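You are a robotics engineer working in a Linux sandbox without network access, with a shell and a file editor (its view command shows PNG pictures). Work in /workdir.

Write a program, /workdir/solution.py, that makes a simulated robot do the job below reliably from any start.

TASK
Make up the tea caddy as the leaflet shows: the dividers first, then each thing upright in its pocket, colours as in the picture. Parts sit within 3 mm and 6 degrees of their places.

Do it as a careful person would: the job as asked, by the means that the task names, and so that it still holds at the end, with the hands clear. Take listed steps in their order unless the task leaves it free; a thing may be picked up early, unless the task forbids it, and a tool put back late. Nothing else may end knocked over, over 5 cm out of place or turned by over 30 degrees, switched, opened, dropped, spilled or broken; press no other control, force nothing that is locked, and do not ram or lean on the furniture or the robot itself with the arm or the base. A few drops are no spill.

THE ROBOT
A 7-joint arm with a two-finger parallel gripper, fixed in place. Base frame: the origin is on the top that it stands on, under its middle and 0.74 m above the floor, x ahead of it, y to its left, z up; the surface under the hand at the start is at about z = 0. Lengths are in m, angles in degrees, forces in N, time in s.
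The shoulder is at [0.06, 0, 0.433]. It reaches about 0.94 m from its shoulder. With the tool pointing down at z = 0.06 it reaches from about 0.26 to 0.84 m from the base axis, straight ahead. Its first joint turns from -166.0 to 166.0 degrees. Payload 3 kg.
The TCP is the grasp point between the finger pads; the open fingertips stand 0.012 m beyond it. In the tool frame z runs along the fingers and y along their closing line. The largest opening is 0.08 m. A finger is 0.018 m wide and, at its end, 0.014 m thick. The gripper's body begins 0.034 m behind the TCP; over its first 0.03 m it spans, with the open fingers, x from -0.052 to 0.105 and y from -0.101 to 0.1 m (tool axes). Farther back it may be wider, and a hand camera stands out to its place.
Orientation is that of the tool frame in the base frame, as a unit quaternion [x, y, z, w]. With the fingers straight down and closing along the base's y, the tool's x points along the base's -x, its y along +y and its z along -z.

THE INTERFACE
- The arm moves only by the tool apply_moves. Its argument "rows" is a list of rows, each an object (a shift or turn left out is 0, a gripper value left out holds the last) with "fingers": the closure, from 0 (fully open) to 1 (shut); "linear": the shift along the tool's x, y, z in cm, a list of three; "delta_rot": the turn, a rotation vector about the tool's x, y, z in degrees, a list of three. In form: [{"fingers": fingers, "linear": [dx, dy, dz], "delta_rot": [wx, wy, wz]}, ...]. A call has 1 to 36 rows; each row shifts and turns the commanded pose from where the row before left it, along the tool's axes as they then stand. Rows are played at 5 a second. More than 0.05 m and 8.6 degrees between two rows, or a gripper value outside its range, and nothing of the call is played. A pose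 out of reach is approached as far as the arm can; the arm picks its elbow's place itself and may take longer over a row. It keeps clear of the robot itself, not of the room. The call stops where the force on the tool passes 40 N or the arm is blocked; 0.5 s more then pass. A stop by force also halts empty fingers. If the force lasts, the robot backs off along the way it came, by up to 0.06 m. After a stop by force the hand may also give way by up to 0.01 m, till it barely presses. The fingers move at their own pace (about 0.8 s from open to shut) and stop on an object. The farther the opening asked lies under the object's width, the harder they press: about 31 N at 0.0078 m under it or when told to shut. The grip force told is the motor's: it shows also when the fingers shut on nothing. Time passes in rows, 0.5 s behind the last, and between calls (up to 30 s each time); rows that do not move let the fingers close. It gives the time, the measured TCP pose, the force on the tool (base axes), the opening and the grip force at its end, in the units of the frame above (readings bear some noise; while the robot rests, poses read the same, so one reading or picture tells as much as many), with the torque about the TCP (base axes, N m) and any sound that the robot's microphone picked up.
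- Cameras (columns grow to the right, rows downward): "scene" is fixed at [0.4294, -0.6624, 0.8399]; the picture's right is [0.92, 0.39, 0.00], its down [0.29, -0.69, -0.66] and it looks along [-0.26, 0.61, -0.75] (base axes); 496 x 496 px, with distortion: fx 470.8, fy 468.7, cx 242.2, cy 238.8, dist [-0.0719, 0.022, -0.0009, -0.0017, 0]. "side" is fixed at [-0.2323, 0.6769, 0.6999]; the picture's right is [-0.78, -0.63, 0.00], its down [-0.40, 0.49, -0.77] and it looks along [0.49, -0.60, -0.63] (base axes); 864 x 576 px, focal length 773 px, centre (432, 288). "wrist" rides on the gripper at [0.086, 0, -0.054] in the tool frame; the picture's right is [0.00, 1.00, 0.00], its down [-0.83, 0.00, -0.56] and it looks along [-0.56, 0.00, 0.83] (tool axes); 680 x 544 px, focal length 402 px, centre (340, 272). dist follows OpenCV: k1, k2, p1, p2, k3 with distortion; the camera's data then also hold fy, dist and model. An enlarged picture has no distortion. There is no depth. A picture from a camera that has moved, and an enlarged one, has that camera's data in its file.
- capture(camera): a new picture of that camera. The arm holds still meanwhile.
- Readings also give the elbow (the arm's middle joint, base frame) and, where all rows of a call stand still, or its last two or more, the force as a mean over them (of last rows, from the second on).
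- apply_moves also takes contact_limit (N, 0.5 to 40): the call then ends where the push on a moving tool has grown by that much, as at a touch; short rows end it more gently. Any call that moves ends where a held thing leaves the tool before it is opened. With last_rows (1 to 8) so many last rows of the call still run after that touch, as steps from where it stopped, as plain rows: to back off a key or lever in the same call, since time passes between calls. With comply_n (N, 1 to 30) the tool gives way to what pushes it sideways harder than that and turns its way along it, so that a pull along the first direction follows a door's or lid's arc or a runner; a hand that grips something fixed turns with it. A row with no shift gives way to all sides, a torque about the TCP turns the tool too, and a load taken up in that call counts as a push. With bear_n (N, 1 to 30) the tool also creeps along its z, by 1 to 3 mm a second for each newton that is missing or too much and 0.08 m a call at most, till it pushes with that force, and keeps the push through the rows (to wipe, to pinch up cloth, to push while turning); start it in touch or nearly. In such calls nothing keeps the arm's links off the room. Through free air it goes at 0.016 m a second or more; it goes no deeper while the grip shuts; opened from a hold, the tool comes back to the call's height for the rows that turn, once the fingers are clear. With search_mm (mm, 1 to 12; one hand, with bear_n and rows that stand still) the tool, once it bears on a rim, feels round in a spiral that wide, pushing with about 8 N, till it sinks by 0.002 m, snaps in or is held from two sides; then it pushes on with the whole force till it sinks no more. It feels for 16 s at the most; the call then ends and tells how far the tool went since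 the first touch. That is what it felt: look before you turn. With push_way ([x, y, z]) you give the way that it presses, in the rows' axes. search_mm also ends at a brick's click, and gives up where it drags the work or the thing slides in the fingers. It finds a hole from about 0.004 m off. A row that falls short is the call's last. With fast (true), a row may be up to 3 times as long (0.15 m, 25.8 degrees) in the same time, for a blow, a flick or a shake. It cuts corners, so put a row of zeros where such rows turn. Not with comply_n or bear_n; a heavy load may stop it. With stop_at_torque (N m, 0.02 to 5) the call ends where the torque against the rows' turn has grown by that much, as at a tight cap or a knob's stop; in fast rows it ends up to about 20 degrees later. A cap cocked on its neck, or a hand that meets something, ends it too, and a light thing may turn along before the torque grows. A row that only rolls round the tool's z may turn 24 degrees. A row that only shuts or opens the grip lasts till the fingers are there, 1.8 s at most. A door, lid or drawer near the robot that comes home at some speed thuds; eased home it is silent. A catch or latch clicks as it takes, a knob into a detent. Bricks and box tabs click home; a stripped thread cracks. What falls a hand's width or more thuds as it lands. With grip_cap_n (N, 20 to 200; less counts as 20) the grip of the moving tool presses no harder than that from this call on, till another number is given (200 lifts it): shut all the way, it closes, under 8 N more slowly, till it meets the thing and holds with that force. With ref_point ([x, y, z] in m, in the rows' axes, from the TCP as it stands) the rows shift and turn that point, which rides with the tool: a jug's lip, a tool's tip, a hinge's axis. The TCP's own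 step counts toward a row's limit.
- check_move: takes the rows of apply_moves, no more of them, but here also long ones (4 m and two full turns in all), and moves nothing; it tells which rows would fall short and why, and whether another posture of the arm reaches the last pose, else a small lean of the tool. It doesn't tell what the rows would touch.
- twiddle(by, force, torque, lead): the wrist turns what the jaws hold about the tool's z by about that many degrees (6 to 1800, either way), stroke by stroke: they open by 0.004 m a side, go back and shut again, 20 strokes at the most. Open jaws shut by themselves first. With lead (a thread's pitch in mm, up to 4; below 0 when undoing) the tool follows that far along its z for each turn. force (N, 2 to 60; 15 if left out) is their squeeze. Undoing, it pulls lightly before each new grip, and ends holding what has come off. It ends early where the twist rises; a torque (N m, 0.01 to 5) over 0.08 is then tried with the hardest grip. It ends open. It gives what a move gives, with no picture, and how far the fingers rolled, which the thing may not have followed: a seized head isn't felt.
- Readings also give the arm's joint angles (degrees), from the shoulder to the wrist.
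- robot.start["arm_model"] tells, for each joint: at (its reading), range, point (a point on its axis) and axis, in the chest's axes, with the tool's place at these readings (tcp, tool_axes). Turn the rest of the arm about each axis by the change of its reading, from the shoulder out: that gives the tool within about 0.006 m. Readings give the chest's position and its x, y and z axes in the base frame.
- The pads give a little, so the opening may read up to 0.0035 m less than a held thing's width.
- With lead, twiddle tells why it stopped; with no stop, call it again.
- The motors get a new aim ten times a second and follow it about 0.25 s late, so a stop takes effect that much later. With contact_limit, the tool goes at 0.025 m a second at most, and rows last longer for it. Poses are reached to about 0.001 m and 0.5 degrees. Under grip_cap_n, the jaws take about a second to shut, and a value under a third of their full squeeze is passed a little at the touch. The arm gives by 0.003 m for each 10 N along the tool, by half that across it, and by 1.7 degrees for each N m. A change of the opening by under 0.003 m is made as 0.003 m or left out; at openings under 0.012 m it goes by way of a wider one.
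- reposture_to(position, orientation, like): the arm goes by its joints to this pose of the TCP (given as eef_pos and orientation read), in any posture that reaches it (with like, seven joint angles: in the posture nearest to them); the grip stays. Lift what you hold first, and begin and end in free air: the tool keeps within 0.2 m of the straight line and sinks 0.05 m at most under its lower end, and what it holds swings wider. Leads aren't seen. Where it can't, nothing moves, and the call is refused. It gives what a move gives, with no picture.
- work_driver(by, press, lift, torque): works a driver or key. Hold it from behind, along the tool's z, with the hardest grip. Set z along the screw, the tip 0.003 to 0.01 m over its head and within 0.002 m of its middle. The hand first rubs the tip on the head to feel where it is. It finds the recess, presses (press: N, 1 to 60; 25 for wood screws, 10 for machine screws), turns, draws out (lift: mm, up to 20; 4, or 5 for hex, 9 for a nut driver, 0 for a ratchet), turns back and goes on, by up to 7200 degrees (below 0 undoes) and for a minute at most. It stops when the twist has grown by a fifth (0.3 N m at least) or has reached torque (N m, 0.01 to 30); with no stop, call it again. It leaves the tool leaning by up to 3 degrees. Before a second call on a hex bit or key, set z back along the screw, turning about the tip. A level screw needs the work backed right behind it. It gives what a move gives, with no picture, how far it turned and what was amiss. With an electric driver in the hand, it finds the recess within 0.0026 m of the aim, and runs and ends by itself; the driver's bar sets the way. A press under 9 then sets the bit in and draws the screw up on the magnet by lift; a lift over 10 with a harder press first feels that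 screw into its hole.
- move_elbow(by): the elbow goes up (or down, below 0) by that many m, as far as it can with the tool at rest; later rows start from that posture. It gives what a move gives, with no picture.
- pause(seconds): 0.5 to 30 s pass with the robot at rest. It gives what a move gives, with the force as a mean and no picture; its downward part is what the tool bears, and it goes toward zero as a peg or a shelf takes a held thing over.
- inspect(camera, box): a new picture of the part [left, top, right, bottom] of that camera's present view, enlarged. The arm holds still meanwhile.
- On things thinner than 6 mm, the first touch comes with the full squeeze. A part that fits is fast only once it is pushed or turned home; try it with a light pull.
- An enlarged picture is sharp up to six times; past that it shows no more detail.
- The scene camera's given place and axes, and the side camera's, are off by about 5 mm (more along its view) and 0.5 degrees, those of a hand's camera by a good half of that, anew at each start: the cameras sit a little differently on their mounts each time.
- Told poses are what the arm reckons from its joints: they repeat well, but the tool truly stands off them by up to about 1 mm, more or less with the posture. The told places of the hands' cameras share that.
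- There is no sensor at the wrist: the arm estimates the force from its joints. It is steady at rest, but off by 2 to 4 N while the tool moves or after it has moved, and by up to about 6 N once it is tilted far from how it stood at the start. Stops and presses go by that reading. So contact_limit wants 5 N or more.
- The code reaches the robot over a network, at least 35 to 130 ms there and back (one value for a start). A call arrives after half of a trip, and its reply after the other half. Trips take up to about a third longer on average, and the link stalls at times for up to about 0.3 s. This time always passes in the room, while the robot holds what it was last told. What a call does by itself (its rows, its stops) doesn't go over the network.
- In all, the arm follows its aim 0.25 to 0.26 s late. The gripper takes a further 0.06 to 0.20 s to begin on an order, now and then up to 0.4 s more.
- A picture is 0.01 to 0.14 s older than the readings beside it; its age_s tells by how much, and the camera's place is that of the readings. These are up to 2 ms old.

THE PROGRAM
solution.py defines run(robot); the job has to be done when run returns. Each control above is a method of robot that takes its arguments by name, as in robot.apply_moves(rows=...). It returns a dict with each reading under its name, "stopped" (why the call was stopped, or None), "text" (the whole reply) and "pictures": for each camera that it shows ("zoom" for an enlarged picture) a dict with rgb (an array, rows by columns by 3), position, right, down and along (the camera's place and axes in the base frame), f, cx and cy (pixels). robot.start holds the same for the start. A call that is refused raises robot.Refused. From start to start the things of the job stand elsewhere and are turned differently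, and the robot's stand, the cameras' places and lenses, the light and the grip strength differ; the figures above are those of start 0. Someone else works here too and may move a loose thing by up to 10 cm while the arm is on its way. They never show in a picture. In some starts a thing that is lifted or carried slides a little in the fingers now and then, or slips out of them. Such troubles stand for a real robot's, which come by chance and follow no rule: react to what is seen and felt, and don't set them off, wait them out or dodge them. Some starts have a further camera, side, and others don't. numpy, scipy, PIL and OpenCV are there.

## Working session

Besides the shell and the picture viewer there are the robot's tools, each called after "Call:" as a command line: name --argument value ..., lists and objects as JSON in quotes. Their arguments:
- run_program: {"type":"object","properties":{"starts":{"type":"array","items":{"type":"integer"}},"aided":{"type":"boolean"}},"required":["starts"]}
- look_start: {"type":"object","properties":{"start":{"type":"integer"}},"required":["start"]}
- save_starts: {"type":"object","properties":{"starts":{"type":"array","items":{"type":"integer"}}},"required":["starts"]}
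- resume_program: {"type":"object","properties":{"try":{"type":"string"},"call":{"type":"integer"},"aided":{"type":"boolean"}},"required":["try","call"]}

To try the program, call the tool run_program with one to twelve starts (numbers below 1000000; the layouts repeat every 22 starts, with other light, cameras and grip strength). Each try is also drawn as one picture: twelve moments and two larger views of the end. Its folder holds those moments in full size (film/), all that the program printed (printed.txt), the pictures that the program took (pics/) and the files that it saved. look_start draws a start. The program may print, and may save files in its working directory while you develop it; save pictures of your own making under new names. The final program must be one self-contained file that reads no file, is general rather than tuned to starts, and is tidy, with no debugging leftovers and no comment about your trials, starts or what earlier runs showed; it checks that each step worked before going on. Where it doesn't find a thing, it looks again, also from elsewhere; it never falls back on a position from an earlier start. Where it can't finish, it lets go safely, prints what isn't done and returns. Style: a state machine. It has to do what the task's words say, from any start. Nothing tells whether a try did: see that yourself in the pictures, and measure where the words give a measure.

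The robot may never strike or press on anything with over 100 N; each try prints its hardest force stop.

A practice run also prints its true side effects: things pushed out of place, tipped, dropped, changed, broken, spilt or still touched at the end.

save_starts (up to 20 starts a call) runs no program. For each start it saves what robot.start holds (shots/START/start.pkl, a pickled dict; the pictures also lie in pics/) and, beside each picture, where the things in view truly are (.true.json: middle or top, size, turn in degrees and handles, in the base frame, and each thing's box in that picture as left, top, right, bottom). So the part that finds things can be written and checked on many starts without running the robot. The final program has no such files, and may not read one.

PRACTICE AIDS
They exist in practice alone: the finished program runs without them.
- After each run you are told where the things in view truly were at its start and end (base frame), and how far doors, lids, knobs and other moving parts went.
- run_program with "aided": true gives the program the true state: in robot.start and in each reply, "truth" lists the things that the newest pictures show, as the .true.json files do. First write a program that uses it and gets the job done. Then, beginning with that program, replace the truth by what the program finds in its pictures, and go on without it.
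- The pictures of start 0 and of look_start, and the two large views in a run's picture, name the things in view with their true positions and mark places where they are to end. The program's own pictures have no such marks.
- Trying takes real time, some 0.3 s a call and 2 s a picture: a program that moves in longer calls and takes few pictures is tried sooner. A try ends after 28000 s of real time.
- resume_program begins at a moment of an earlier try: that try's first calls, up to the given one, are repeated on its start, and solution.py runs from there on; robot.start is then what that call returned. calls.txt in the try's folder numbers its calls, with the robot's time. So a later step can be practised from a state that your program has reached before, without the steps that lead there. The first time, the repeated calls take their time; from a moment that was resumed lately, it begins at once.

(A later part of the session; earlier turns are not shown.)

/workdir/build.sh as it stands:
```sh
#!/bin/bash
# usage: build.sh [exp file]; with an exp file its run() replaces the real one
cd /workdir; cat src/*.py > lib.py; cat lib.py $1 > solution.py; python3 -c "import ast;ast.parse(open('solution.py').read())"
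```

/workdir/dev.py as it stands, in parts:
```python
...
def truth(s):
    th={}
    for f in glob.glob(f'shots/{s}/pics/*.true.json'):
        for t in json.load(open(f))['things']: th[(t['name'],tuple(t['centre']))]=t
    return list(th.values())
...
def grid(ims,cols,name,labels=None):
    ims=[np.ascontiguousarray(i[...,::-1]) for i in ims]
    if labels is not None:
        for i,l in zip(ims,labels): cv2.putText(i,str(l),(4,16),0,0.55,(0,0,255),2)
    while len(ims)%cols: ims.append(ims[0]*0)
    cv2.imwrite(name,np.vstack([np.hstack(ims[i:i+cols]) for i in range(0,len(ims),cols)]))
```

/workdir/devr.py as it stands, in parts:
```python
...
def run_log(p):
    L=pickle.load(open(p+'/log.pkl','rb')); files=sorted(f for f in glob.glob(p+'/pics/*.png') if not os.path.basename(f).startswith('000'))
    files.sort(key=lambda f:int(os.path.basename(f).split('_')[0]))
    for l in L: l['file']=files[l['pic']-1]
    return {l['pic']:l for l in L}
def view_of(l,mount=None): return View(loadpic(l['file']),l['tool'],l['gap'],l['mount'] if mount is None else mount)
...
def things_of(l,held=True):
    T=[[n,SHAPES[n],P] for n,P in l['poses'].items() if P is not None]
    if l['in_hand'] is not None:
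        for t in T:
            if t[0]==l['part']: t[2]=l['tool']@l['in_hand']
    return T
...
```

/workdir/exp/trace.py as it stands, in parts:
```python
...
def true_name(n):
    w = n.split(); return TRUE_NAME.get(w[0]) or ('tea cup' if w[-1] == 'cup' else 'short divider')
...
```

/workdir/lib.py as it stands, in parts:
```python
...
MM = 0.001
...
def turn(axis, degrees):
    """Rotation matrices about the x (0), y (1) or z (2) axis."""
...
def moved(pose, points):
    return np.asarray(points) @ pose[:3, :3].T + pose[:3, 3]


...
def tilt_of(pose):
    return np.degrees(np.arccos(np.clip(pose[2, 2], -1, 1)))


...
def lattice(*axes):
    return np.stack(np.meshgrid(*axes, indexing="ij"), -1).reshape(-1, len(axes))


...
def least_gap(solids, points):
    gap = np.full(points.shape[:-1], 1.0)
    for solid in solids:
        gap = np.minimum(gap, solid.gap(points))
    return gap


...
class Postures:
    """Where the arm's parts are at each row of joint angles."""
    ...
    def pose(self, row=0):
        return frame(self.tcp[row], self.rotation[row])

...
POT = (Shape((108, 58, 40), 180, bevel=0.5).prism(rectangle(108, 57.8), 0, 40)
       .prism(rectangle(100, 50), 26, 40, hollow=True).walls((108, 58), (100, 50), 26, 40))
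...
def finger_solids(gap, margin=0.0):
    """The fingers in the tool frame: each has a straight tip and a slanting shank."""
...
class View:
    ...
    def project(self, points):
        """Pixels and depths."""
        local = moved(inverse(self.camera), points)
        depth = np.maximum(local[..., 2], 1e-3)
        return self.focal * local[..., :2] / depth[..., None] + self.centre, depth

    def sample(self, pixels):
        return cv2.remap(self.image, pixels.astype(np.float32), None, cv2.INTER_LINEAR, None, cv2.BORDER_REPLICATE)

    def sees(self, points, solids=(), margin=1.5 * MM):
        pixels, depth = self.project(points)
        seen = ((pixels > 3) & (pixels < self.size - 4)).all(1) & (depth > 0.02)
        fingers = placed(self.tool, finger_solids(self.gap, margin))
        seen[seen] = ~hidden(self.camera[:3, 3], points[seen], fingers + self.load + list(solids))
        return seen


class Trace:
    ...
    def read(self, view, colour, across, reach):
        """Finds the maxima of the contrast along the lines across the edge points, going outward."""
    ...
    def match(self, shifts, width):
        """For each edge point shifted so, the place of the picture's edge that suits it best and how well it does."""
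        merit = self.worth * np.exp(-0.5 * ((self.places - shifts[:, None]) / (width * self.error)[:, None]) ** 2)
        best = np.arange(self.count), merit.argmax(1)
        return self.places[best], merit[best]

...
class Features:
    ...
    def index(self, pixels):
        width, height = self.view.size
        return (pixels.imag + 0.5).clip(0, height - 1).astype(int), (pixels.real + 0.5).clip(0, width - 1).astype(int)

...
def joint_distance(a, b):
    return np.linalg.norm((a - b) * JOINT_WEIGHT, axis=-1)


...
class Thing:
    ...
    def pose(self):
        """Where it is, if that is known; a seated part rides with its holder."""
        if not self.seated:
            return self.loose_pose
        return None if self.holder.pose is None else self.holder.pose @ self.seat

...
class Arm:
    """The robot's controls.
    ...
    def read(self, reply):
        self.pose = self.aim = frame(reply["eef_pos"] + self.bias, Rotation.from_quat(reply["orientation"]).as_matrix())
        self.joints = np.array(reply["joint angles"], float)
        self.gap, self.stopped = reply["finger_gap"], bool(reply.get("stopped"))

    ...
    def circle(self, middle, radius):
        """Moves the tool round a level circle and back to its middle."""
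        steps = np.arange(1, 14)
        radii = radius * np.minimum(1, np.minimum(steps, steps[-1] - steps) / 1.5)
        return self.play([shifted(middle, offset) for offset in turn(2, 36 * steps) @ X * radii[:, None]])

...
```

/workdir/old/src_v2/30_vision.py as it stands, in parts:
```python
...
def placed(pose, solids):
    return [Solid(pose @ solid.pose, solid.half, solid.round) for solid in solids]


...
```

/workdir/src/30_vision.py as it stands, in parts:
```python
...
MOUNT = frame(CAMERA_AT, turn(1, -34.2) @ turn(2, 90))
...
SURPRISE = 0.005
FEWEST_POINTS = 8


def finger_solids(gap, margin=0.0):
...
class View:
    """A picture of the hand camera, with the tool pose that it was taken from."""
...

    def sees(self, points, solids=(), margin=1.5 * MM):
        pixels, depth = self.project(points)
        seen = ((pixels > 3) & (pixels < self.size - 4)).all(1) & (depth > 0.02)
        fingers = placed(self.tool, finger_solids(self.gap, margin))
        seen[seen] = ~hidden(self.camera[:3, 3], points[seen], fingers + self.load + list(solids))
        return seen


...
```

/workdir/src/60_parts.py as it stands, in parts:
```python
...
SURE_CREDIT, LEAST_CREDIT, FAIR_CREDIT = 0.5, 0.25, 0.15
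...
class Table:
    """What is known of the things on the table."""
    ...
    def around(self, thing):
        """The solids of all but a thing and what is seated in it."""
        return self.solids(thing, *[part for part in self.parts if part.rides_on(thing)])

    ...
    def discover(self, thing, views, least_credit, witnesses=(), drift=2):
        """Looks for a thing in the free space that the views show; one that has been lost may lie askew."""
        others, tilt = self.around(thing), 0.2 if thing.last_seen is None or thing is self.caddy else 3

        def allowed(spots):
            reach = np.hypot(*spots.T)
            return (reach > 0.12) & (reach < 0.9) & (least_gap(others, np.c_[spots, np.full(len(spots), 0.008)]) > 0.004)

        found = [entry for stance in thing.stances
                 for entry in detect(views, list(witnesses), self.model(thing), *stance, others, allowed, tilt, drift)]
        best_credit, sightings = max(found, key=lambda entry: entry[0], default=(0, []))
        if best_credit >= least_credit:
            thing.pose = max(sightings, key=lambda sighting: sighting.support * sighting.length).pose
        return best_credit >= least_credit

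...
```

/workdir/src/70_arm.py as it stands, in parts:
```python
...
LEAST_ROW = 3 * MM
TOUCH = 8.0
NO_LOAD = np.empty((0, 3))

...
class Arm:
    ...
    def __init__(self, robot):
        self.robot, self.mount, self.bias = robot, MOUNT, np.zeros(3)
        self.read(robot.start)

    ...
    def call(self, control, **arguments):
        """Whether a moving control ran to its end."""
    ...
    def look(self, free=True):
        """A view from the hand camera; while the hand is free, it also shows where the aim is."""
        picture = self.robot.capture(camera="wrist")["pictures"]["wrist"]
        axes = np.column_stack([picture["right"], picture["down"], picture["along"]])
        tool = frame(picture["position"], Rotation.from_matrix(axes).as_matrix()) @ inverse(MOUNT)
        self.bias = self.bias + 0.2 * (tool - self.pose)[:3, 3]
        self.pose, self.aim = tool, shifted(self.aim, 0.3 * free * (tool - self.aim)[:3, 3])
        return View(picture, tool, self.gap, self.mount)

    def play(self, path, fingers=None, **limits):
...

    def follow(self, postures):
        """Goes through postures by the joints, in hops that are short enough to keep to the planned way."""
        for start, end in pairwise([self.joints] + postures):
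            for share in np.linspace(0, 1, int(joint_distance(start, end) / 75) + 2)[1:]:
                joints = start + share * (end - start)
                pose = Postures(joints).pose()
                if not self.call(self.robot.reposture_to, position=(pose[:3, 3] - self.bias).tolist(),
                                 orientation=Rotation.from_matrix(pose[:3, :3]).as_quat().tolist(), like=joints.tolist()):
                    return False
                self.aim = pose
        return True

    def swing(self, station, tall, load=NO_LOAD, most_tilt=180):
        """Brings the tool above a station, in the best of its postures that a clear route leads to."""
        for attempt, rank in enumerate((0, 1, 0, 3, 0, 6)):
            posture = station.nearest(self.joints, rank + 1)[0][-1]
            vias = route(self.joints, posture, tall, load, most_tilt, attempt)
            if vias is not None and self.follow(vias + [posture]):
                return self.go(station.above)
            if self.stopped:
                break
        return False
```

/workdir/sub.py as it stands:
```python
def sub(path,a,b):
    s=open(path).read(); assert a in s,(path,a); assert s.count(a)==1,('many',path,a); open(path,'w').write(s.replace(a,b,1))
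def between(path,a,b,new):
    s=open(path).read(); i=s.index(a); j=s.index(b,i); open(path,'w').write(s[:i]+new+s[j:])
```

```bash
cd /workdir && cat runs/033*/printed.txt | cut -c1-200
```

```text
CASE [  -5.   30.    3.  122.  -90.    0. -107.] [  -3.   24.   -5.  135. -114.   -5. -149.] tcp [642.  69. 183.] [519.  30. 155.] at a True [  -5.   30.    3.  122.  -91.    1. -106.]
  direct [True, True] [  -0.   25.   -7.  134. -115.   -6. -147.]
  hop 0.17 True [  -4.   29.    1.  124.  -94.   -1. -114.] [ 1. -0. -1.  0.  1. -0. -1.]
  hop 0.33 True [  -4.   28.    0.  126.  -98.   -2. -121.] [ 1. -0. -1. -0. -0. -0.  1.]
  hop 0.50 True [  -4.   27.   -1.  128. -102.   -3. -128.] [ 0.  0. -0.  0.  0.  0.  0.]
  hop 0.67 True [  -3.   26.   -2.  130. -106.   -4. -135.] [ 1. -0. -1.  0.  1. -1. -0.]
  hop 0.83 True [  -3.   25.   -4.  133. -110.   -4. -142.] [-0.  0.  1. -1. -4. -0.  4.]
  hop 1.00 True [  -3.   24.   -5.  135. -114.   -5. -149.] [ 2.  0. -2. -1. -3. -1.  3.]
CASE [  -5.   30.    3.  122.  -90.    0. -107.] [  -0.   27.  -18.  142. -146.  -15. -185.] tcp [642.  69. 183.] [354. -49. 117.] at a True [  -5.   30.    3.  122.  -90.   -0. -106.]
  direct [True, True] [  -3.   27.  -13.  141. -155.  -14. -174.]
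  hop 0.17 True [  -4.   29.   -1.  126.  -99.   -2. -120.] [ 0.  0. -0. -0. -1.  0.  1.]
  hop 0.33 True [  -3.   29.   -4.  129. -109.   -5. -133.] [-1.  0.  1. -0. -2.  0.  2.]
  hop 0.50 True [  -2.   28.   -7.  132. -118.   -7. -146.] [ 1.  0. -1. -1. -3. -0.  3.]
  hop 0.67 True [  -2.   28.  -11.  136. -127.  -10. -159.] [-0.  0.  1. -1. -6.  0.  7.]
  hop 0.83 True [  -1.   27.  -14.  139. -136.  -12. -172.] [-2.  0.  4. -1. -9.  0. 10.]
  hop 1.00 True [  -0.   27.  -18.  142. -146.  -15. -185.] [-1. -0.  2. -1. -4.  0.  5.]
CASE [-42.  14. -29. 142.  77.   3.   6.] [-42.  15.  12. 148. 114. -10.  16.] tcp [ 142. -501.  244.] [ 324. -268.  176.] at a True [-43.  13. -27. 142.  77.   3.   6.]
  direct [True, True] [-39.  15.  10. 148. 112. -10.  18.]
  hop 0.17 True [-42.  14. -22. 143.  83.   1.   8.] [ 2.  0. -2. -0.  2.  0. -2.]
  hop 0.33 True [-42.  14. -15. 144.  90.  -1.   9.] [ 1.  0. -1. -0. -0.  0.  0.]
  hop 0.50 True [-42.  14.  -8. 145.  96.  -4.  11.] [ 4.  0. -4.  0. -1.  1.  1.]
  hop 0.67 True [-42.  15.  -2. 146. 102.  -6.  12.] [ 2. -0. -2.  0. -1.  0.  2.]
  hop 0.83 True [-42.  15.   5. 147. 108.  -8.  14.] [ 3. -0. -3.  0. -2.  1.  2.]
  hop 1.00 True [-42.  15.  12. 148. 114. -10.  16.] [ 1. -0. -1.  1. -2.  1.  2.]
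CASE [-42.  14. -29. 142.  77.   3.   6.] [ -32.   15.    2.  145.  130.  -11. -106.] tcp [ 142. -501.  244.] [ 326. -262.  181.] at a True [-42.  14. -29. 142.  76.   4.   7.]
  direct [True, True] [ -34.   15.    4.  145.  126.  -11. -102.]
  hop 0.17 True [-40.  14. -24. 142.  86.   1. -13.] [-1. -0.  1. -0. -0. -0. -0.]
  hop 0.33 True [-39.  14. -18. 143.  95.  -1. -31.] [ 1. -0. -1.  0. -1.  0.  1.]
  hop 0.50 True [-37.  14. -13. 143. 104.  -4. -50.] [ 4.  0. -4.  1. -2.  1.  3.]
  hop 0.67 True [-36.  15.  -8. 144. 113.  -6. -68.] [-4.  0.  4. -0. -1. -1.  0.]
  hop 0.83 True [-34.  15.  -3. 144. 121.  -9. -87.] [-2.  0.  1. -0.  1. -0. -2.]
  hop 1.00 True [ -32.   15.    2.  145.  130.  -11. -106.] [ -4.  -1.   6.   3. -12.  -1.  14.]
  no like True [-36.  14.   8. 147. 118. -11. -92.]
CASE [-40.  25. -40. 144.  46.  22.  15.] [-35.  13.  -2. 149. 102. -11.   4.] tcp [  83. -439.  152.] [ 296. -326.  200.] at a True [-39.  25. -40. 144.  46.  22.  16.]
  direct [True, True] [-35.  12.  -1. 150.  97. -11.   8.]
  hop 0.17 True [-39.  23. -33. 145.  55.  17.  13.] [-1. -0.  1.  0. -1. -1.  1.]
  hop 0.33 True [-38.  21. -27. 146.  64.  11.  12.] [-2. -0.  2.  0. -0. -1. -0.]
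  hop 0.50 True [-37.  19. -21. 147.  74.   6.  10.] [-1. -0.  1.  0. -2. -0.  1.]
  hop 0.67 True [-36.  17. -14. 148.  83.   0.   8.] [ 0.  0. -0.  0. -1. -0.  1.]
  hop 0.83 True [-36.  15.  -8. 148.  92.  -5.   6.] [ 2.  0. -2. -0.  1.  0. -0.]
  hop 1.00 True [-35.  13.  -2. 149. 102. -11.   4.] [ 1. -0. -1.  1. -3.  0.  4.]
CASE [ -19.   40.   33.  123.  -45.   30. -177.] [ -28.   20.   -1.  139. -119.   -4.  -59.] tcp [579. 168. 116.] [ 476. -125.  168.] at a True [ -19.   40.   33.  122.  -45.   30. -176.]
  direct [True, True] [ -28.   20.   -1.  139. -118.   -4.  -61.]
  hop 0.17 True [ -20.   37.   27.  125.  -57.   24. -157.] [ 0. -0. -0.  0.  0. -0. -0.]
  hop 0.33 True [ -22.   34.   22.  128.  -70.   18. -138.] [ 1. -0. -1.  0.  0. -1. -0.]
  hop 0.50 True [ -23.   30.   16.  131.  -82.   13. -118.] [ 1. -0. -1.  0.  1. -1. -0.]
  hop 0.67 True [-25.  27.  11. 134. -95.   7. -98.] [ 1. -0. -1.  0. -0. -0.  0.]
  hop 0.83 True [ -26.   23.    5.  136. -107.    2.  -79.] [ 1.  0. -1. -0. -1. -0.  1.]
  hop 1.00 True [ -28.   20.   -1.  139. -119.   -4.  -59.] [-0. -0.  0.  0. -0.  0.  0.]
```

```bash
cd /workdir && python3 - <<'EOF'
import glob,re,collections
c=collections.Counter(); tot=collections.Counter(); d=collections.Counter()
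for f in glob.glob('runs/0[23]*/printed.txt'):
    if int(f[5:8])<26: continue
    st=None
    for line in open(f):
        m=re.match(r'([A-Z_]+) (.*?) #',line)
        if m: st=m[1]; tot[st]+=1; part=m[2].split()[-1] if m[2] else ''
        if 'REFUSED' in line: c[st]+=1; d[st,part]+=1
print(c,tot); print(d)
EOF
sed -n 79,86p runs/032_start131/printed.txt | cut -c1-60; sed -n 144,156p runs/032_start131/calls.txt
```

```text
Counter({'CARRY': 263, 'FIND': 36, 'GRASP': 34, 'CHOOSE': 2, 'INSERT': 1}) Counter({'CHOOSE': 1130, 'APPROACH': 858, 'GRASP': 817, 'CARRY': 711, 'ALIGN': 636, 'INSERT': 632, 'RELEASE': 617, 'FIND': 229, 'STAND_UP': 70, 'INSPECT': 43, 'SURVEY': 41, 'RETIRE': 41, 'SLIDE': 12})
Counter({('CARRY', 'carton'): 132, ('CARRY', 'divider'): 45, ('FIND', ''): 36, ('CARRY', 'pod'): 33, ('CARRY', 'cup'): 29, ('CARRY', 'block'): 15, ('GRASP', 'carton'): 14, ('GRASP', 'cup'): 12, ('CARRY', 'lid'): 9, ('GRASP', 'pod'): 8, ('CHOOSE', ''): 1, ('CHOOSE', 'divider'): 1, ('INSERT', 'pod'): 1})
CARRY right divider #146 t=203 cpu=30 
   #148 reposture_to REFUSED it found no way there; nothing 
   #149 reposture_to REFUSED it found no way there; nothing 
   #150 reposture_to REFUSED it found no way there; nothing 
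   #153 reposture_to REFUSED it found no way there; nothing 
   #154 reposture_to REFUSED it found no way there; nothing 
   #157 reposture_to REFUSED it found no way there; nothing 
right divider: no way to its place
144 203.2 s capture
145 207.0 s reposture_to
146 210.0 s reposture_to
147 212.2 s reposture_to
148 214.5 s reposture_to
149 217.6 s reposture_to
150 221.5 s reposture_to
151 222.5 s apply_moves
152 222.5 s capture
153 223.5 s apply_moves
154 227.0 s apply_moves
155 227.0 s capture
156 228.1 s apply_moves
```

```bash
cd /workdir && cat > exp/e21.py <<'EOF'

np.set_printoptions(precision=0, suppress=True, linewidth=200)
def run(robot):
    arm = Arm(robot); a = arm.joints.copy(); print('at', a, arm.gap, 'tilt', 180 - tilt_of(arm.pose))
    def rep(q):
        P = Postures(q).pose()
        try: arm.read(robot.reposture_to(position=P[:3, 3].tolist(), orientation=Rotation.from_matrix(P[:3, :3]).as_quat().tolist(), like=list(map(float, q)))); return True
        except robot.Refused as e: return False
    for b in ([-2.67,24.39,-5.02,134.57,-113.72,-5.4,-148.86], [-0.26,26.87,-17.63,142.47,-145.6,-14.64,-185.]):
        b = np.array(b)
        P = Postures(a + np.linspace(0, 1, 7)[:, None] * (b - a))
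        print('CASE', b, 'tilts', np.degrees(np.arccos(-P.rotation[:, 2, 2])))
        ok = rep(b); print('  direct', ok, arm.joints)
        if ok: print('  back', rep(a))
        for s in list(np.linspace(0, 1, 7)[1:]) + [0.66, 0.33, 0]:
            q = a + s * (b - a); print('  hop %.2f' % s, rep(q), arm.joints - q)
EOF
./build.sh exp/e21.py
```

```text
(no output)
```

Call:
resume_program --try "runs/032_start131" --call 145

```text
start 131: the program ran to its end; ended at 227 s after 20 calls; force stops 0; side effects: tea cross1 is still touched; picture: runs/034_start131/film.png
truly, at the start (base frame, m): tea caddy middle [0.308, -0.085, 0.016], turned 45.0 degrees; long divider middle [0.598, 0.046, 0.015], turned -135.0 degrees; sugar pot lid middle [0.491, 0.053, 0.018], turned -135.0 degrees; short divider middle [0.608, 0.127, 0.015], turned -135.0 degrees; short divider middle [0.573, 0.163, 0.015], turned -135.0 degrees; purple coffee pod middle [-0.004, -0.288, 0.02], turned -55.0 degrees; gold coffee pod middle [0.036, -0.38, 0.02], turned 52.0 degrees; teal coffee pod middle [-0.051, -0.22, 0.016], turned 164.0 degrees; sugar pot middle [0.421, 0.124, 0.024], turned -135.0 degrees; pod block middle [0.514, 0.217, 0.021], turned -135.0 degrees; tea cup middle [0.157, -0.235, 0.035], turned 118.0 degrees; tea cup middle [0.086, -0.329, 0.035], turned -29.0 degrees; mint tea carton middle [0.084, -0.439, 0.036], turned -135.0 degrees; breakfast tea carton middle [0.129, -0.394, 0.036], turned -135.0 degrees; camomile tea carton middle [0.22, -0.303, 0.036], turned -135.0 degrees; jasmine tea carton middle [0.175, -0.349, 0.036], turned -135.0 degrees
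truly, at the end (base frame, m): tea caddy middle [0.308, -0.085, 0.016], turned 45.0 degrees; long divider middle [0.303, -0.079, 0.021], turned -135.0 degrees; sugar pot lid middle [0.491, 0.053, 0.018], turned -135.0 degrees; short divider middle [0.654, 0.073, 0.177], turned 15.0 degrees; short divider middle [0.268, -0.126, 0.021], turned 135.0 degrees; purple coffee pod middle [-0.004, -0.288, 0.02], turned -55.0 degrees; gold coffee pod middle [0.036, -0.38, 0.02], turned 52.0 degrees; teal coffee pod middle [-0.051, -0.22, 0.016], turned 164.0 degrees; sugar pot middle [0.421, 0.124, 0.024], turned -135.0 degrees; pod block middle [0.514, 0.217, 0.021], turned -135.0 degrees; tea cup middle [0.157, -0.235, 0.035], turned 118.0 degrees; tea cup middle [0.086, -0.329, 0.035], turned -29.0 degrees; mint tea carton middle [0.084, -0.439, 0.036], turned -135.0 degrees; breakfast tea carton middle [0.129, -0.394, 0.036], turned -135.0 degrees; camomile tea carton middle [0.22, -0.303, 0.036], turned -135.0 degrees; jasmine tea carton middle [0.175, -0.349, 0.036], turned -135.0 degrees
at [  -4.   30.    2.  122.  -91.   -0. -106.] 0.0046 tilt 27.979609841600222
CASE [  -3.   24.   -5.  135. -114.   -5. -149.] tilts [28. 27. 25. 24. 22. 21. 19.]
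  direct False [  -4.   30.    2.  122.  -91.   -0. -106.]
  hop 0.17 True [-0.  0. -0. -0. -1. -0.  1.]
  hop 0.33 True [ 1. -0. -1.  0.  1. -0. -1.]
  hop 0.50 True [ 1.  0. -1.  0.  1. -0. -1.]
  hop 0.67 True [ 2.  0. -2. -0. -1. -1.  1.]
  hop 0.83 True [ 2.  0. -2. -1. -2. -1.  3.]
  hop 1.00 True [ 0.  0. -0. -0. -1. -0.  1.]
  hop 0.66 True [-1.  0.  1. -0. -1.  0.  0.]
  hop 0.33 True [ 0. -0. -0.  0. -0.  0.  0.]
  hop 0.00 True [ 0. -0.  0.  0.  1.  0. -1.]
CASE [  -0.   27.  -18.  142. -146.  -15. -185.] tilts [28. 25. 21. 16. 11.  6.  1.]
  direct False [  -4.   30.    2.  122.  -90.   -0. -107.]
  hop 0.17 True [-1.  0.  1. -0. -2.  0.  1.]
  hop 0.33 True [ 0.  0. -0. -0. -0. -0.  0.]
  hop 0.50 True [ 1.  0. -1. -1. -2. -1.  3.]
  hop 0.67 True [ 1.  0.  0. -1. -5.  0.  6.]
  hop 0.83 True [-1.  0.  3. -2. -9. -0. 10.]
  hop 1.00 True [-1. -0.  1. -0. -2.  0.  2.]
  hop 0.66 True [ 0. -0. -1.  1.  4. -0. -4.]
  hop 0.33 True [-0. -0.  0.  0.  1.  0. -2.]
  hop 0.00 True [ 1. -0. -1.  0.  1. -0. -1.]
```

```bash
cd /workdir && python3 - <<'EOF'
from sub import sub, between
p='src/70_arm.py'
between(p, "    def follow(self, postures):", "    def swing(self", '''    def hop(self, start, end):
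        """Goes from one posture to another by the joints; a way that is long, or is refused, is taken in halves."""
        length, pose = joint_distance(start, end), Postures(end).pose()
        if length < LONGEST_HOP:
            if self.call(self.robot.reposture_to, position=(pose[:3, 3] - self.bias).tolist(),
                         orientation=Rotation.from_matrix(pose[:3, :3]).as_quat().tolist(), like=end.tolist()):
                self.aim = pose
                return True
            if self.stopped or length < SHORTEST_HOP:
                return False
        return self.hop(start, (start + end) / 2) and self.hop((start + end) / 2, end)

''')
sub(p, "if vias is not None and self.follow(vias + [posture]):", "if vias is not None and all(self.hop(*ends) for ends in pairwise([self.joints, *vias, posture])):")
sub(p, "TOUCH = 8.0\n", "SHORTEST_HOP, LONGEST_HOP = 10, 75\nTOUCH = 8.0\n")
EOF
./build.sh exp/trace.py
python3 - <<'EOF'
from devr import *
np.set_printoptions(precision=2,suppress=True,linewidth=200)
for run in sorted(glob.glob('runs/027*')+glob.glob('runs/032*')+glob.glob('runs/026*')):
    L=run_log(run); S=[]; F=[]; rgbs=[]
    ks=[k for k,l in L.items() if l['part'] in ('sugar pot','left cup','right cup') and l['poses'].get(l['part']) is not None][::3]
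    for k in ks:
        l=L[k]; v=view_of(l); T=[t for t in things_of(l) if t[0]==l['part']][0]
        pts=moved(T[2],(lattice(np.linspace(-.045,.045,9),[-.027,.027],[.04]) if T[1] is POT else turn(2,np.arange(0,360,15))@X*.027+.062*Z))
        ok=v.sees(pts)
        if ok.sum()<4: continue
        c=v.sample(v.project(pts[ok])[0][None])[0]; hsv=cv2.cvtColor(c[None],cv2.COLOR_RGB2HSV)[0]; S+=list(hsv[:,1]); rgbs+=list(c/c.mean(1,keepdims=True).clip(1))
        fp=moved(v.tool,[(0.0105,s*(v.gap/2+0.016),-0.027) for s in (-1,1)]); px=v.project(fp)[0]
        f=v.sample(px[None])[0]; F+=list(f/f.mean(1,keepdims=True).clip(1))
    print(run[5:], 'sat', np.percentile(S,[10,50,90]), 'white', np.median(rgbs,0), 'finger', np.median(F,0))
EOF
```

```text
026_start16 sat [0.16 0.3  0.37] white [1.14 1.06 0.8 ] finger [1.08 1.04 0.87]
026_start17 sat [0.05 0.18 0.23] white [1.06 1.06 0.88] finger [1.   1.04 0.96]
026_start18 sat [0.11 0.24 0.31] white [1.1  1.06 0.83] finger [1.06 1.05 0.89]
026_start19 sat [0.1  0.2  0.27] white [1.08 1.04 0.87] finger [1.03 1.03 0.94]
026_start20 sat [0.1  0.25 0.31] white [1.1  1.07 0.83] finger [1.03 1.05 0.92]
026_start43 sat [0.14 0.25 0.3 ] white [1.1  1.07 0.82] finger [1.06 1.06 0.89]
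027_start110 sat [0.1  0.24 0.29] white [1.1  1.06 0.83] finger [1.06 1.05 0.89]
027_start111 sat [0.12 0.26 0.32] white [1.12 1.04 0.83] finger [1.07 1.03 0.91]
027_start112 sat [0.04 0.15 0.21] white [1.04 1.05 0.91] finger [0.98 1.03 0.98]
027_start113 sat [0.18 0.34 0.41] white [1.18 1.04 0.78] finger [1.12 1.02 0.85]
027_start114 sat [0.1  0.24 0.3 ] white [1.1  1.06 0.84] finger [1.06 1.05 0.9 ]
027_start115 sat [0.11 0.27 0.33] white [1.12 1.06 0.82] finger [1.06 1.04 0.9 ]
027_start116 sat [0.19 0.31 0.36] white [1.16 1.04 0.8 ] finger [1.11 1.03 0.88]
027_start117 sat [0.07 0.2  0.27] white [1.08 1.05 0.86] finger [1.02 1.04 0.94]
027_start118 sat [0.12 0.24 0.32] white [1.12 1.04 0.84] finger [1.1  1.02 0.88]
027_start119 sat [0.08 0.21 0.27] white [1.08 1.06 0.85] finger [1.03 1.05 0.93]
027_start120 sat [0.1  0.2  0.29] white [1.09 1.03 0.87] finger [1.07 1.04 0.89]
027_start121 sat [0.14 0.24 0.3 ] white [1.11 1.03 0.85] finger [1.08 1.03 0.89]
032_start122 sat [0.06 0.16 0.21] white [1.04 1.06 0.9 ] finger [0.99 1.04 0.96]
032_start123 sat [0.03 0.13 0.2 ] white [1.05 1.03 0.91] finger [1.01 1.02 0.96]
032_start124 sat [0.17 0.3  0.37] white [1.14 1.06 0.8 ] finger [1.09 1.04 0.86]
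032_start125 sat [0.1  0.21 0.27] white [1.09 1.03 0.87] finger [1.05 1.03 0.92]
032_start126 sat [0.09 0.23 0.32] white [1.11 1.04 0.85] finger [1.06 1.03 0.91]
032_start127 sat [0.08 0.2  0.24] white [1.07 1.07 0.86] finger [1.01 1.04 0.95]
032_start128 sat [0.17 0.31 0.41] white [1.16 1.03 0.8 ] finger [1.12 1.02 0.85]
032_start129 sat [0.1  0.23 0.3 ] white [1.1  1.05 0.84] finger [1.04 1.03 0.93]
032_start130 sat [0.07 0.18 0.24] white [1.05 1.06 0.88] finger [1.   1.04 0.96]
032_start131 sat [0.22 0.34 0.4 ] white [1.19 1.03 0.78] finger [1.13 1.02 0.85]
032_start132 sat [0.07 0.16 0.21] white [1.06 1.04 0.89] finger [1.02 1.03 0.95]
032_start138 sat [0.08 0.2  0.27] white [1.08 1.06 0.86] finger [1.03 1.04 0.93]
```

```bash
cd /workdir && python3 - <<'EOF'
from devr import *
np.set_printoptions(precision=3,suppress=True,linewidth=200)
def shank(gap):
    return np.vstack([moved(s.pose, lattice([s.half[0]],[-0.003,0,0.003],[-0.01,-0.005,0,0.005])) for s in finger_solids(gap)[1::2]])
ims=[]
for run in ['runs/032_start131','runs/032_start123','runs/032_start128','runs/027_start112','runs/027_start113','runs/032_start126']:
    L=run_log(run); F=[]; B=[]
    for k in list(L)[:7]+list(L)[7::6]:
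        v=view_of(L[k]); px=v.project(moved(v.tool,shank(v.gap)))[0]; f=v.sample(px[None])[0]; m=f.mean(0); F.append(m/m.mean()); B.append(m.mean())
        if k in (1,) or (run.endswith('131') and k in(14,20,92)):
            im=v.image.astype(np.uint8).copy()
            for x,y in px: cv2.circle(im,(int(x),int(y)),2,(255,0,0),-1)
            ims.append(cv2.resize(im,(340,272),interpolation=cv2.INTER_AREA))
    F=np.array(F); print(run[5:],'first',F[0],'first7',F[:7].mean(0),'all',F.mean(0),'sd',F.std(0),'bright',np.percentile(B,[0,50,100]).round())
grid(ims,4,'v/s.png')
EOF
```

```text
032_start131 first [1.086 1.014 0.9  ] first7 [1.105 1.014 0.881] all [1.128 1.02  0.852] sd [0.033 0.008 0.038] bright [ 65.  88. 187.]
032_start123 first [0.981 1.007 1.012] first7 [0.989 1.011 1.   ] all [1.01  1.021 0.969] sd [0.021 0.007 0.026] bright [ 67.  94. 208.]
032_start128 first [1.062 1.009 0.929] first7 [1.061 1.009 0.93 ] all [1.101 1.021 0.878] sd [0.036 0.012 0.042] bright [ 59.  85. 225.]
027_start112 first [0.964 1.022 1.014] first7 [0.965 1.021 1.014] all [0.984 1.033 0.984] sd [0.025 0.012 0.033] bright [ 47.  81. 223.]
027_start113 first [1.058 1.023 0.919] first7 [1.075 1.021 0.904] all [1.12 1.03 0.85] sd [0.037 0.007 0.042] bright [ 59.  81. 226.]
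032_start126 first [1.002 1.004 0.994] first7 [1.01  1.011 0.979] all [1.039 1.027 0.934] sd [0.024 0.012 0.035] bright [ 73.  96. 245.]
```

View /workdir/v/s.png

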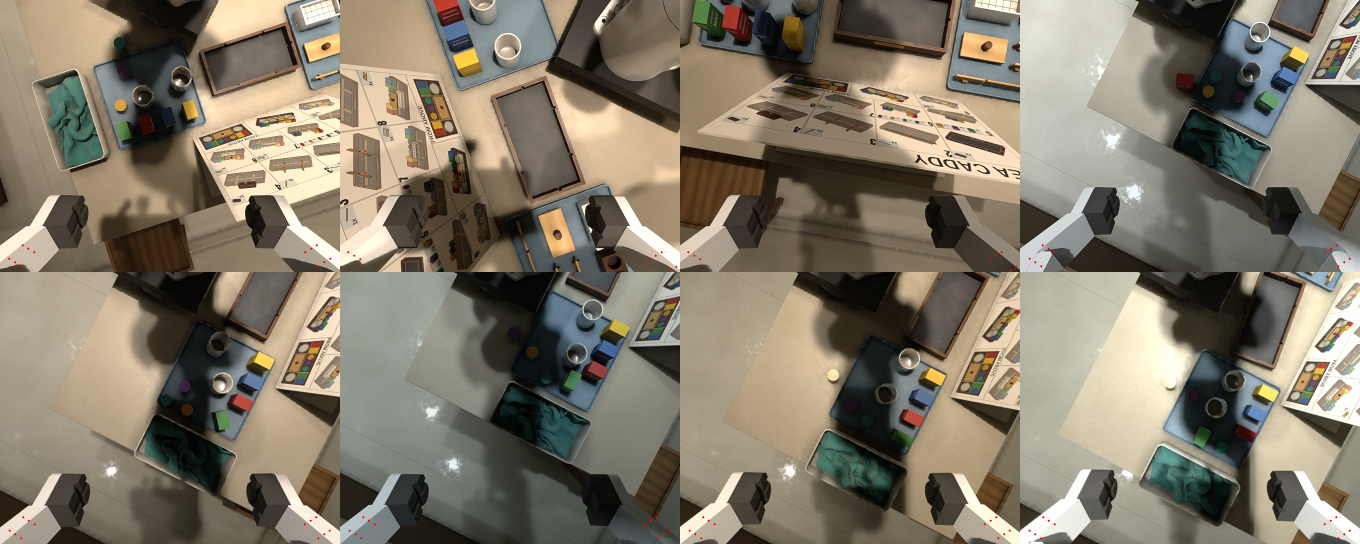

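```bash
cd /workdir && python3 - <<'EOF'
from sub import sub, between
p='src/30_vision.py'
sub(p, "FEWEST_POINTS = 8\n", "FEWEST_POINTS = 8\nUSUAL_CAST = np.array([1.04, 1.02, 0.94])\n")
sub(p, '''    def sees(self, points, solids=(), margin''', '''    def cast(self):
        """The tint of the picture, as the white shanks of the fingers show it."""
        spots = lattice([0.0105], [-0.003, 0, 0.003], [-0.005, 0, 0.005, 0.01])
        shanks = placed(self.tool, finger_solids(self.gap)[1::2])
        colour = self.sample(self.project(np.array([moved(shank.pose, spots) for shank in shanks]))[0]).mean((0, 1)) + 1
        return colour / colour.mean()

    def sees(self, points, solids=(), margin''')
p='src/70_arm.py'
sub(p, "self.robot, self.mount, self.bias = robot, MOUNT, np.zeros(3)", "self.robot, self.mount, self.bias, self.casts = robot, MOUNT, np.zeros(3), []")
sub(p, '''A view from the hand camera; while''', '''A white-balanced view from the hand camera; while''')
sub(p, "        return View(picture, tool, self.gap, self.mount)\n", """        view = View(picture, tool, self.gap, self.mount)
        self.casts.append(view.cast())
        view.image *= USUAL_CAST / np.mean(self.casts, 0)
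        return view
""")
p='src/60_parts.py'
sub(p, """        others, tilt = self.around(thing), 0.2 if thing.last_seen is None or thing is self.caddy else 3

        def allowed(spots):
            reach = np.hypot(*spots.T)
            return (reach > 0.12) & (reach < 0.9) & (least_gap(others, np.c_[spots, np.full(len(spots), 0.008)]) > 0.004)
""", """        others, tilt = self.around(thing), 0.2 if thing.last_seen is None or thing is self.caddy else 3
        girth = np.clip(thing.shape.size[:2].min() / 2 - 3 * MM, 4 * MM, 18 * MM)

        def allowed(spots):
            reach = np.hypot(*spots.T)
            return (reach > 0.12) & (reach < 0.9) & (least_gap(others, np.c_[spots, np.full(len(spots), 8 * MM)]) > girth)
""")
EOF
./build.sh exp/trace.py; cat > twb.py <<'EOF'
from devr import *
import sys, lib
from multiprocessing import Pool
exec(open('exp/trace.py').read().split('class Spy')[0].split('LOG = []')[1])
def one(a):
    run,wb=a; L=run_log(run); mount=L[8]['mount']; views=[]; casts=[]
    for k in range(1,8):
        v=view_of(L[k],mount); casts.append(v.cast())
        if wb: v.image*=USUAL_CAST/np.mean(casts,0)
        views.append(v)
    T=Table(); truth={}
    for k in range(1,12):
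        for t in L[k]['truth'] or []: truth[t['name'],tuple(np.round(t['centre'][:2],2))]=t
    best=[]; real=lib.detect
    def spy(*a):
        r=real(*a); best[:]=r; return r
    lib.detect=spy; out={}
    for th in [T.caddy,T.leaflet,T.tub]+T.by_size:
        T.discover(th,views[:4] if th in (T.caddy,T.leaflet) else views,0.1 if th is T.tub else SURE_CREDIT,drift=5 if th in (T.caddy,T.leaflet) else 2)
        if th in (T.leaflet,T.tub): continue
        c=[t['centre'][:2] for t in truth.values() if t['name']==true_name(th.name)]
        good=[cr for cr,s in best if s and c and np.linalg.norm(np.array(c)-s[0].pose[:2,3],axis=1).min()<0.01]
        bad=[cr for cr,s in best if s and not(c and np.linalg.norm(np.array(c)-s[0].pose[:2,3],axis=1).min()<0.01)]
        out[th.name]=(max(good,default=-1),max(bad,default=-1))
    lib.detect=real
    return out
if __name__=='__main__':
    runs=sorted(glob.glob('runs/027*')+glob.glob('runs/032*'))
    with Pool(2) as P: R={wb:P.map(one,[(r,wb) for r in runs]) for wb in (0,1)}
    for n in R[0][0]:
        s=n.ljust(14)
        for wb in (0,1):
            g=np.array([r[n] for r in R[wb]]); s+=' | found %2d med %.2f p20 %.2f false max %.2f'%((g[:,0]>=.5).sum(),np.median(g[:,0]),np.percentile(g[:,0],20),g[:,1].max())
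        print(s)
EOF
time python3 - <<'EOF'
import runpy; runpy.run_path('twb.py', run_name='__main__')
EOF
```

```text
multiprocessing.pool.RemoteTraceback: 
"""
Traceback (most recent call last):
  File "twb.py", line 13, in one
    for t in L[k]['truth'] or []: truth[t['name'],tuple(np.round(t['centre'][:2],2))]=t
             ~^^^
KeyError: 10
"""

The above exception was the direct cause of the following exception:

Traceback (most recent call last):
  File "<stdin>", line 1, in <module>
  File "twb.py", line 29, in <module>
    with Pool(2) as P: R={wb:P.map(one,[(r,wb) for r in runs]) for wb in (0,1)}
                             ~~~~~^^^^^^^^^^^^^^^^^^^^^^^^^^^^
KeyError: 10

real	1m16.033s
user	2m25.359s
sys	0m1.599s
```

```bash
cd /workdir && sed -i 's/for k in range(1,12):/for k in list(L)[:12]:/' twb.py && time python3 - <<'EOF'
import runpy; runpy.run_path('twb.py', run_name='__main__')
EOF
```

```text
Still running in the background as job /tmp/bash_jobs.1000/bf9b08cb6f56 (pid 8294).
```

```bash
cd /workdir; J=/tmp/bash_jobs.1000/bf9b08cb6f56; for i in $(seq 50); do [ -f $J/rc ] && break; sleep 10; done; cat $J/rc $J/stdout $J/stderr; ps aux | grep python | head -5
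```

```text
0
caddy          | found 24 med 1.30 p20 0.96 false max 1.58 | found 24 med 1.28 p20 1.01 false max 1.42
sugar pot      | found 23 med 0.88 p20 0.67 false max 1.04 | found 23 med 0.88 p20 0.67 false max 1.02
left cup       | found 24 med 1.42 p20 1.24 false max 0.03 | found 24 med 1.44 p20 1.20 false max 0.03
right cup      | found 22 med 0.89 p20 0.72 false max 0.03 | found 22 med 0.90 p20 0.71 false max 0.03
pod block      | found 20 med 0.70 p20 0.56 false max 0.19 | found 22 med 0.74 p20 0.61 false max 0.13
lid            | found 24 med 1.65 p20 1.51 false max 0.13 | found 24 med 1.66 p20 1.54 false max 0.31
red carton     | found 23 med 0.99 p20 0.79 false max 0.31 | found 23 med 0.99 p20 0.82 false max 0.10
yellow carton  | found 24 med 2.38 p20 2.12 false max 0.11 | found 24 med 2.38 p20 2.19 false max 0.14
blue carton    | found 24 med 1.24 p20 1.04 false max 0.55 | found 24 med 1.28 p20 1.09 false max 1.13
green carton   | found 23 med 1.01 p20 0.78 false max 0.20 | found 24 med 1.05 p20 0.78 false max 0.26
purple pod     | found 24 med 1.16 p20 0.95 false max -0.56 | found 24 med 1.16 p20 0.95 false max -1.00
gold pod       | found 21 med 1.09 p20 0.86 false max 0.30 | found 22 med 1.08 p20 0.85 false max 0.54
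teal pod       | found 19 med 0.96 p20 0.71 false max -0.13 | found 18 med 0.94 p20 0.47 false max -0.13
long divider   | found 24 med 1.66 p20 1.21 false max 0.45 | found 24 med 1.64 p20 1.19 false max 0.39
left divider   | found 23 med 0.76 p20 0.62 false max 0.58 | found 22 med 0.84 p20 0.69 false max 0.58
right divider  | found 16 med 0.61 p20 0.41 false max 0.09 | found 16 med 0.64 p20 0.47 false max 0.26

real	12m20.742s
user	24m9.901s
sys	0m12.521s
agent     8332  0.0  0.0   4320  2612 ?        S    23:43   0:00 grep python
```

```bash
cd /workdir && python3 - <<'EOF'
s=open('twb.py').read()
s=s.replace("        out[th.name]=","        if max(bad,default=-1)>0.4:\n            cr,ss=max([e for e in best if e[0]==max(bad)],key=lambda e:e[0]); print(run,th.name,'good %.2f bad %.2f'%(max(good,default=-1),cr),(ss[0].pose[:3,3]*1000).round(),c,[(views.index(x.view)+1,round(float(x.support),2),round(x.length*1000)) for x in ss],flush=True)\n        out[th.name]=")
s=s[:s.index("    with Pool(2)")]+"    with Pool(2) as P: P.map(one,[(r,1) for r in runs])\n"
open('twb2.py','w').write(s)
EOF
OMP_NUM_THREADS=1 OPENBLAS_NUM_THREADS=1 python3 - <<'EOF'
import runpy; runpy.run_path('twb2.py', run_name='__main__')
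EOF
```

```text
runs/027_start110 caddy good 1.43 bad 1.17 [280.  59.  -1.] [[0.282, 0.048]] [(4, 0.53, 1854), (1, 0.63, 1261), (2, 0.72, 1983), (3, 0.69, 1899)]
runs/027_start113 caddy good 1.19 bad 0.98 [319. -11.   0.] [[0.319, 0.0]] [(1, 0.45, 1696), (2, 0.63, 1800), (3, 0.66, 1800), (4, 0.63, 1598)]
runs/027_start110 sugar pot good 1.07 bad 0.69 [195. 292.  -1.] [[0.21, 0.285]] [(3, 0.46, 841), (2, 0.5, 722), (4, 0.39, 704), (5, 0.57, 690), (6, 0.52, 560)]
runs/027_start114 caddy good 1.04 bad 0.98 [295.  32.   1.] [[0.295, 0.043]] [(1, 0.46, 1340), (2, 0.66, 1878), (3, 0.58, 1929), (4, 0.69, 1855)]
runs/027_start111 caddy good 1.36 bad 1.01 [288.  56.  -0.] [[0.288, 0.046]] [(4, 0.51, 1821), (1, 0.55, 1134), (2, 0.74, 1972), (3, 0.64, 1941)]
runs/027_start115 caddy good 0.89 bad 0.57 [263. 117.  -2.] [[0.262, 0.106]] [(4, 0.44, 1860), (1, 0.51, 764), (2, 0.54, 1990), (3, 0.57, 1930)]
runs/027_start112 caddy good 1.37 bad 1.09 [251. 154.  -2.] [[0.241, 0.161]] [(2, 0.36, 1987), (1, 0.6, 552), (3, 0.79, 1955), (4, 0.81, 1846)]
runs/027_start116 caddy good 0.75 bad 0.59 [ 262. -240.   -2.] [[0.261, -0.252]] [(3, 0.41, 1921), (1, 0.52, 1769), (2, 0.71, 1947)]
runs/027_start119 caddy good 1.22 bad 1.17 [315. -45.   2.] [[0.315, -0.056]] [(4, 0.49, 1283), (1, 0.74, 1890), (2, 0.67, 1911), (3, 0.67, 1846)]
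runs/027_start116 gold pod good 0.49 bad 0.54 [ 368. -488.    1.] [[0.19, -0.655]] [(5, 0.78, 25), (2, 0.39, 42), (7, 0.76, 39)]
runs/027_start117 caddy good 1.44 bad 1.27 [282. 142.   2.] [[0.284, 0.155]] [(1, 0.47, 674), (2, 0.65, 1993), (3, 0.74, 1902), (4, 0.82, 1881)]
runs/027_start120 caddy good 1.48 bad 1.07 [317. 137.  -2.] [[0.308, 0.143]] [(2, 0.36, 1922), (1, 0.59, 796), (3, 0.77, 1836), (4, 0.78, 1915)]
runs/027_start118 caddy good 1.53 bad 1.20 [306. 143.  -2.] [[0.298, 0.151]] [(2, 0.4, 1990), (1, 0.6, 709), (3, 0.78, 1836), (4, 0.85, 1987)]
runs/027_start121 caddy good 1.29 bad 1.24 [304.  34.   1.] [[0.305, 0.045]] [(1, 0.52, 1331), (2, 0.71, 1983), (3, 0.67, 1776), (4, 0.73, 1870)]
runs/027_start118 sugar pot good 1.04 bad 0.63 [211. 409.   4.] [[0.21, 0.385]] [(4, 0.48, 702), (2, 0.48, 280), (3, 0.38, 841), (5, 0.6, 575), (6, 0.48, 440)]
runs/027_start121 sugar pot good 0.87 bad 0.40 [194. 305.  -0.] [[0.207, 0.303]] [(5, 0.51, 593), (2, 0.44, 615), (3, 0.41, 841), (4, 0.36, 739), (6, 0.43, 434)]
runs/032_start122 caddy good 1.03 bad 0.63 [303. 175.   0.] [[0.303, 0.165]] [(4, 0.39, 1979), (1, 0.49, 572), (2, 0.63, 1998), (3, 0.65, 1836)]
runs/032_start125 caddy good 0.70 bad 0.54 [306.  -4.  -2.] [[0.295, -0.005]] [(3, 0.37, 1916), (1, 0.46, 1522), (2, 0.54, 1905), (4, 0.56, 1459)]
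runs/032_start126 caddy good 1.05 bad 0.97 [280. -43.   0.] [[0.281, -0.055]] [(4, 0.48, 1282), (1, 0.64, 1873), (2, 0.63, 1877), (3, 0.61, 1980)]
runs/032_start123 caddy good 1.67 bad 1.19 [318. 167.  -0.] [[0.319, 0.156]] [(4, 0.47, 1994), (1, 0.61, 766), (2, 0.76, 1922), (3, 0.83, 1743)]
runs/032_start123 sugar pot good 1.05 bad 0.40 [210. 409.   4.] [[0.21, 0.385]] [(4, 0.48, 702), (2, 0.44, 368), (5, 0.44, 618), (6, 0.46, 441)]
runs/032_start127 caddy good 0.94 bad 0.87 [270. -41.  -1.] [[0.272, -0.053]] [(4, 0.44, 1311), (1, 0.61, 1869), (2, 0.61, 1884), (3, 0.61, 1987)]
runs/032_start124 caddy good 1.66 bad 1.42 [283. -61.   7.] [[0.28, -0.073], [0.311, -0.099]] [(4, 0.46, 1118), (1, 0.73, 1987), (2, 0.82, 1955), (3, 0.81, 1860)]
runs/032_start124 sugar pot good 1.60 bad 0.51 [437. 139.   3.] [[0.421, 0.124]] [(3, 0.46, 702), (1, 0.42, 499), (2, 0.37, 841), (4, 0.39, 821), (5, 0.39, 772), (6, 0.6, 574)]
runs/032_start128 caddy good 1.27 bad 1.02 [295.  61.  -0.] [[0.295, 0.05]] [(4, 0.52, 1958), (1, 0.59, 1212), (2, 0.68, 1983), (3, 0.63, 1869)]
runs/032_start128 sugar pot good 0.76 bad 0.55 [196. 289.  -1.] [[0.21, 0.285]] [(5, 0.56, 722), (2, 0.44, 692), (3, 0.46, 841), (6, 0.49, 542)]
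runs/032_start131 caddy good 1.56 bad 1.34 [300. -73.   2.] [[0.308, -0.085]] [(4, 0.4, 1072), (1, 0.76, 1990), (2, 0.77, 1896), (3, 0.82, 2005)]
runs/032_start129 caddy good 1.29 bad 1.01 [261. 136.  -3.] [[0.252, 0.144], [0.291, 0.148]] [(2, 0.4, 1987), (1, 0.55, 650), (3, 0.75, 1955), (4, 0.75, 1881)]
runs/032_start131 left divider good 1.47 bad 0.58 [554. 146.   2.] [[0.608, 0.127], [0.573, 0.163]] [(5, 0.74, 226), (2, 0.37, 363), (3, 0.43, 327), (4, 0.37, 361), (6, 0.67, 145)]
runs/032_start132 caddy good 1.34 bad 1.20 [282.  38.   2.] [[0.282, 0.048]] [(1, 0.5, 1287), (2, 0.73, 1983), (3, 0.65, 1901), (4, 0.73, 1804)]
runs/032_start132 sugar pot good 0.85 bad 0.47 [197. 288.  -1.] [[0.21, 0.285]] [(5, 0.53, 737), (2, 0.45, 755), (3, 0.45, 841), (6, 0.48, 551)]
runs/032_start130 caddy good 0.99 bad 0.76 [268. 156.  -0.] [[0.267, 0.145]] [(4, 0.42, 1878), (1, 0.54, 696), (2, 0.6, 1983), (3, 0.63, 1926)]
runs/032_start130 blue carton good 1.21 bad 1.13 [ 369. -113.    4.] [[0.37, -0.123]] [(7, 0.37, 155), (1, 0.65, 336), (2, 0.63, 158), (3, 0.74, 303), (4, 0.65, 133)]
runs/032_start138 sugar pot good 2.23 bad 1.02 [209. -33.   3.] [[0.21, -0.015]] [(7, 0.5, 592), (1, 0.56, 781), (2, 0.44, 833), (4, 0.74, 485), (5, 0.52, 675), (6, 0.46, 611)]
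```

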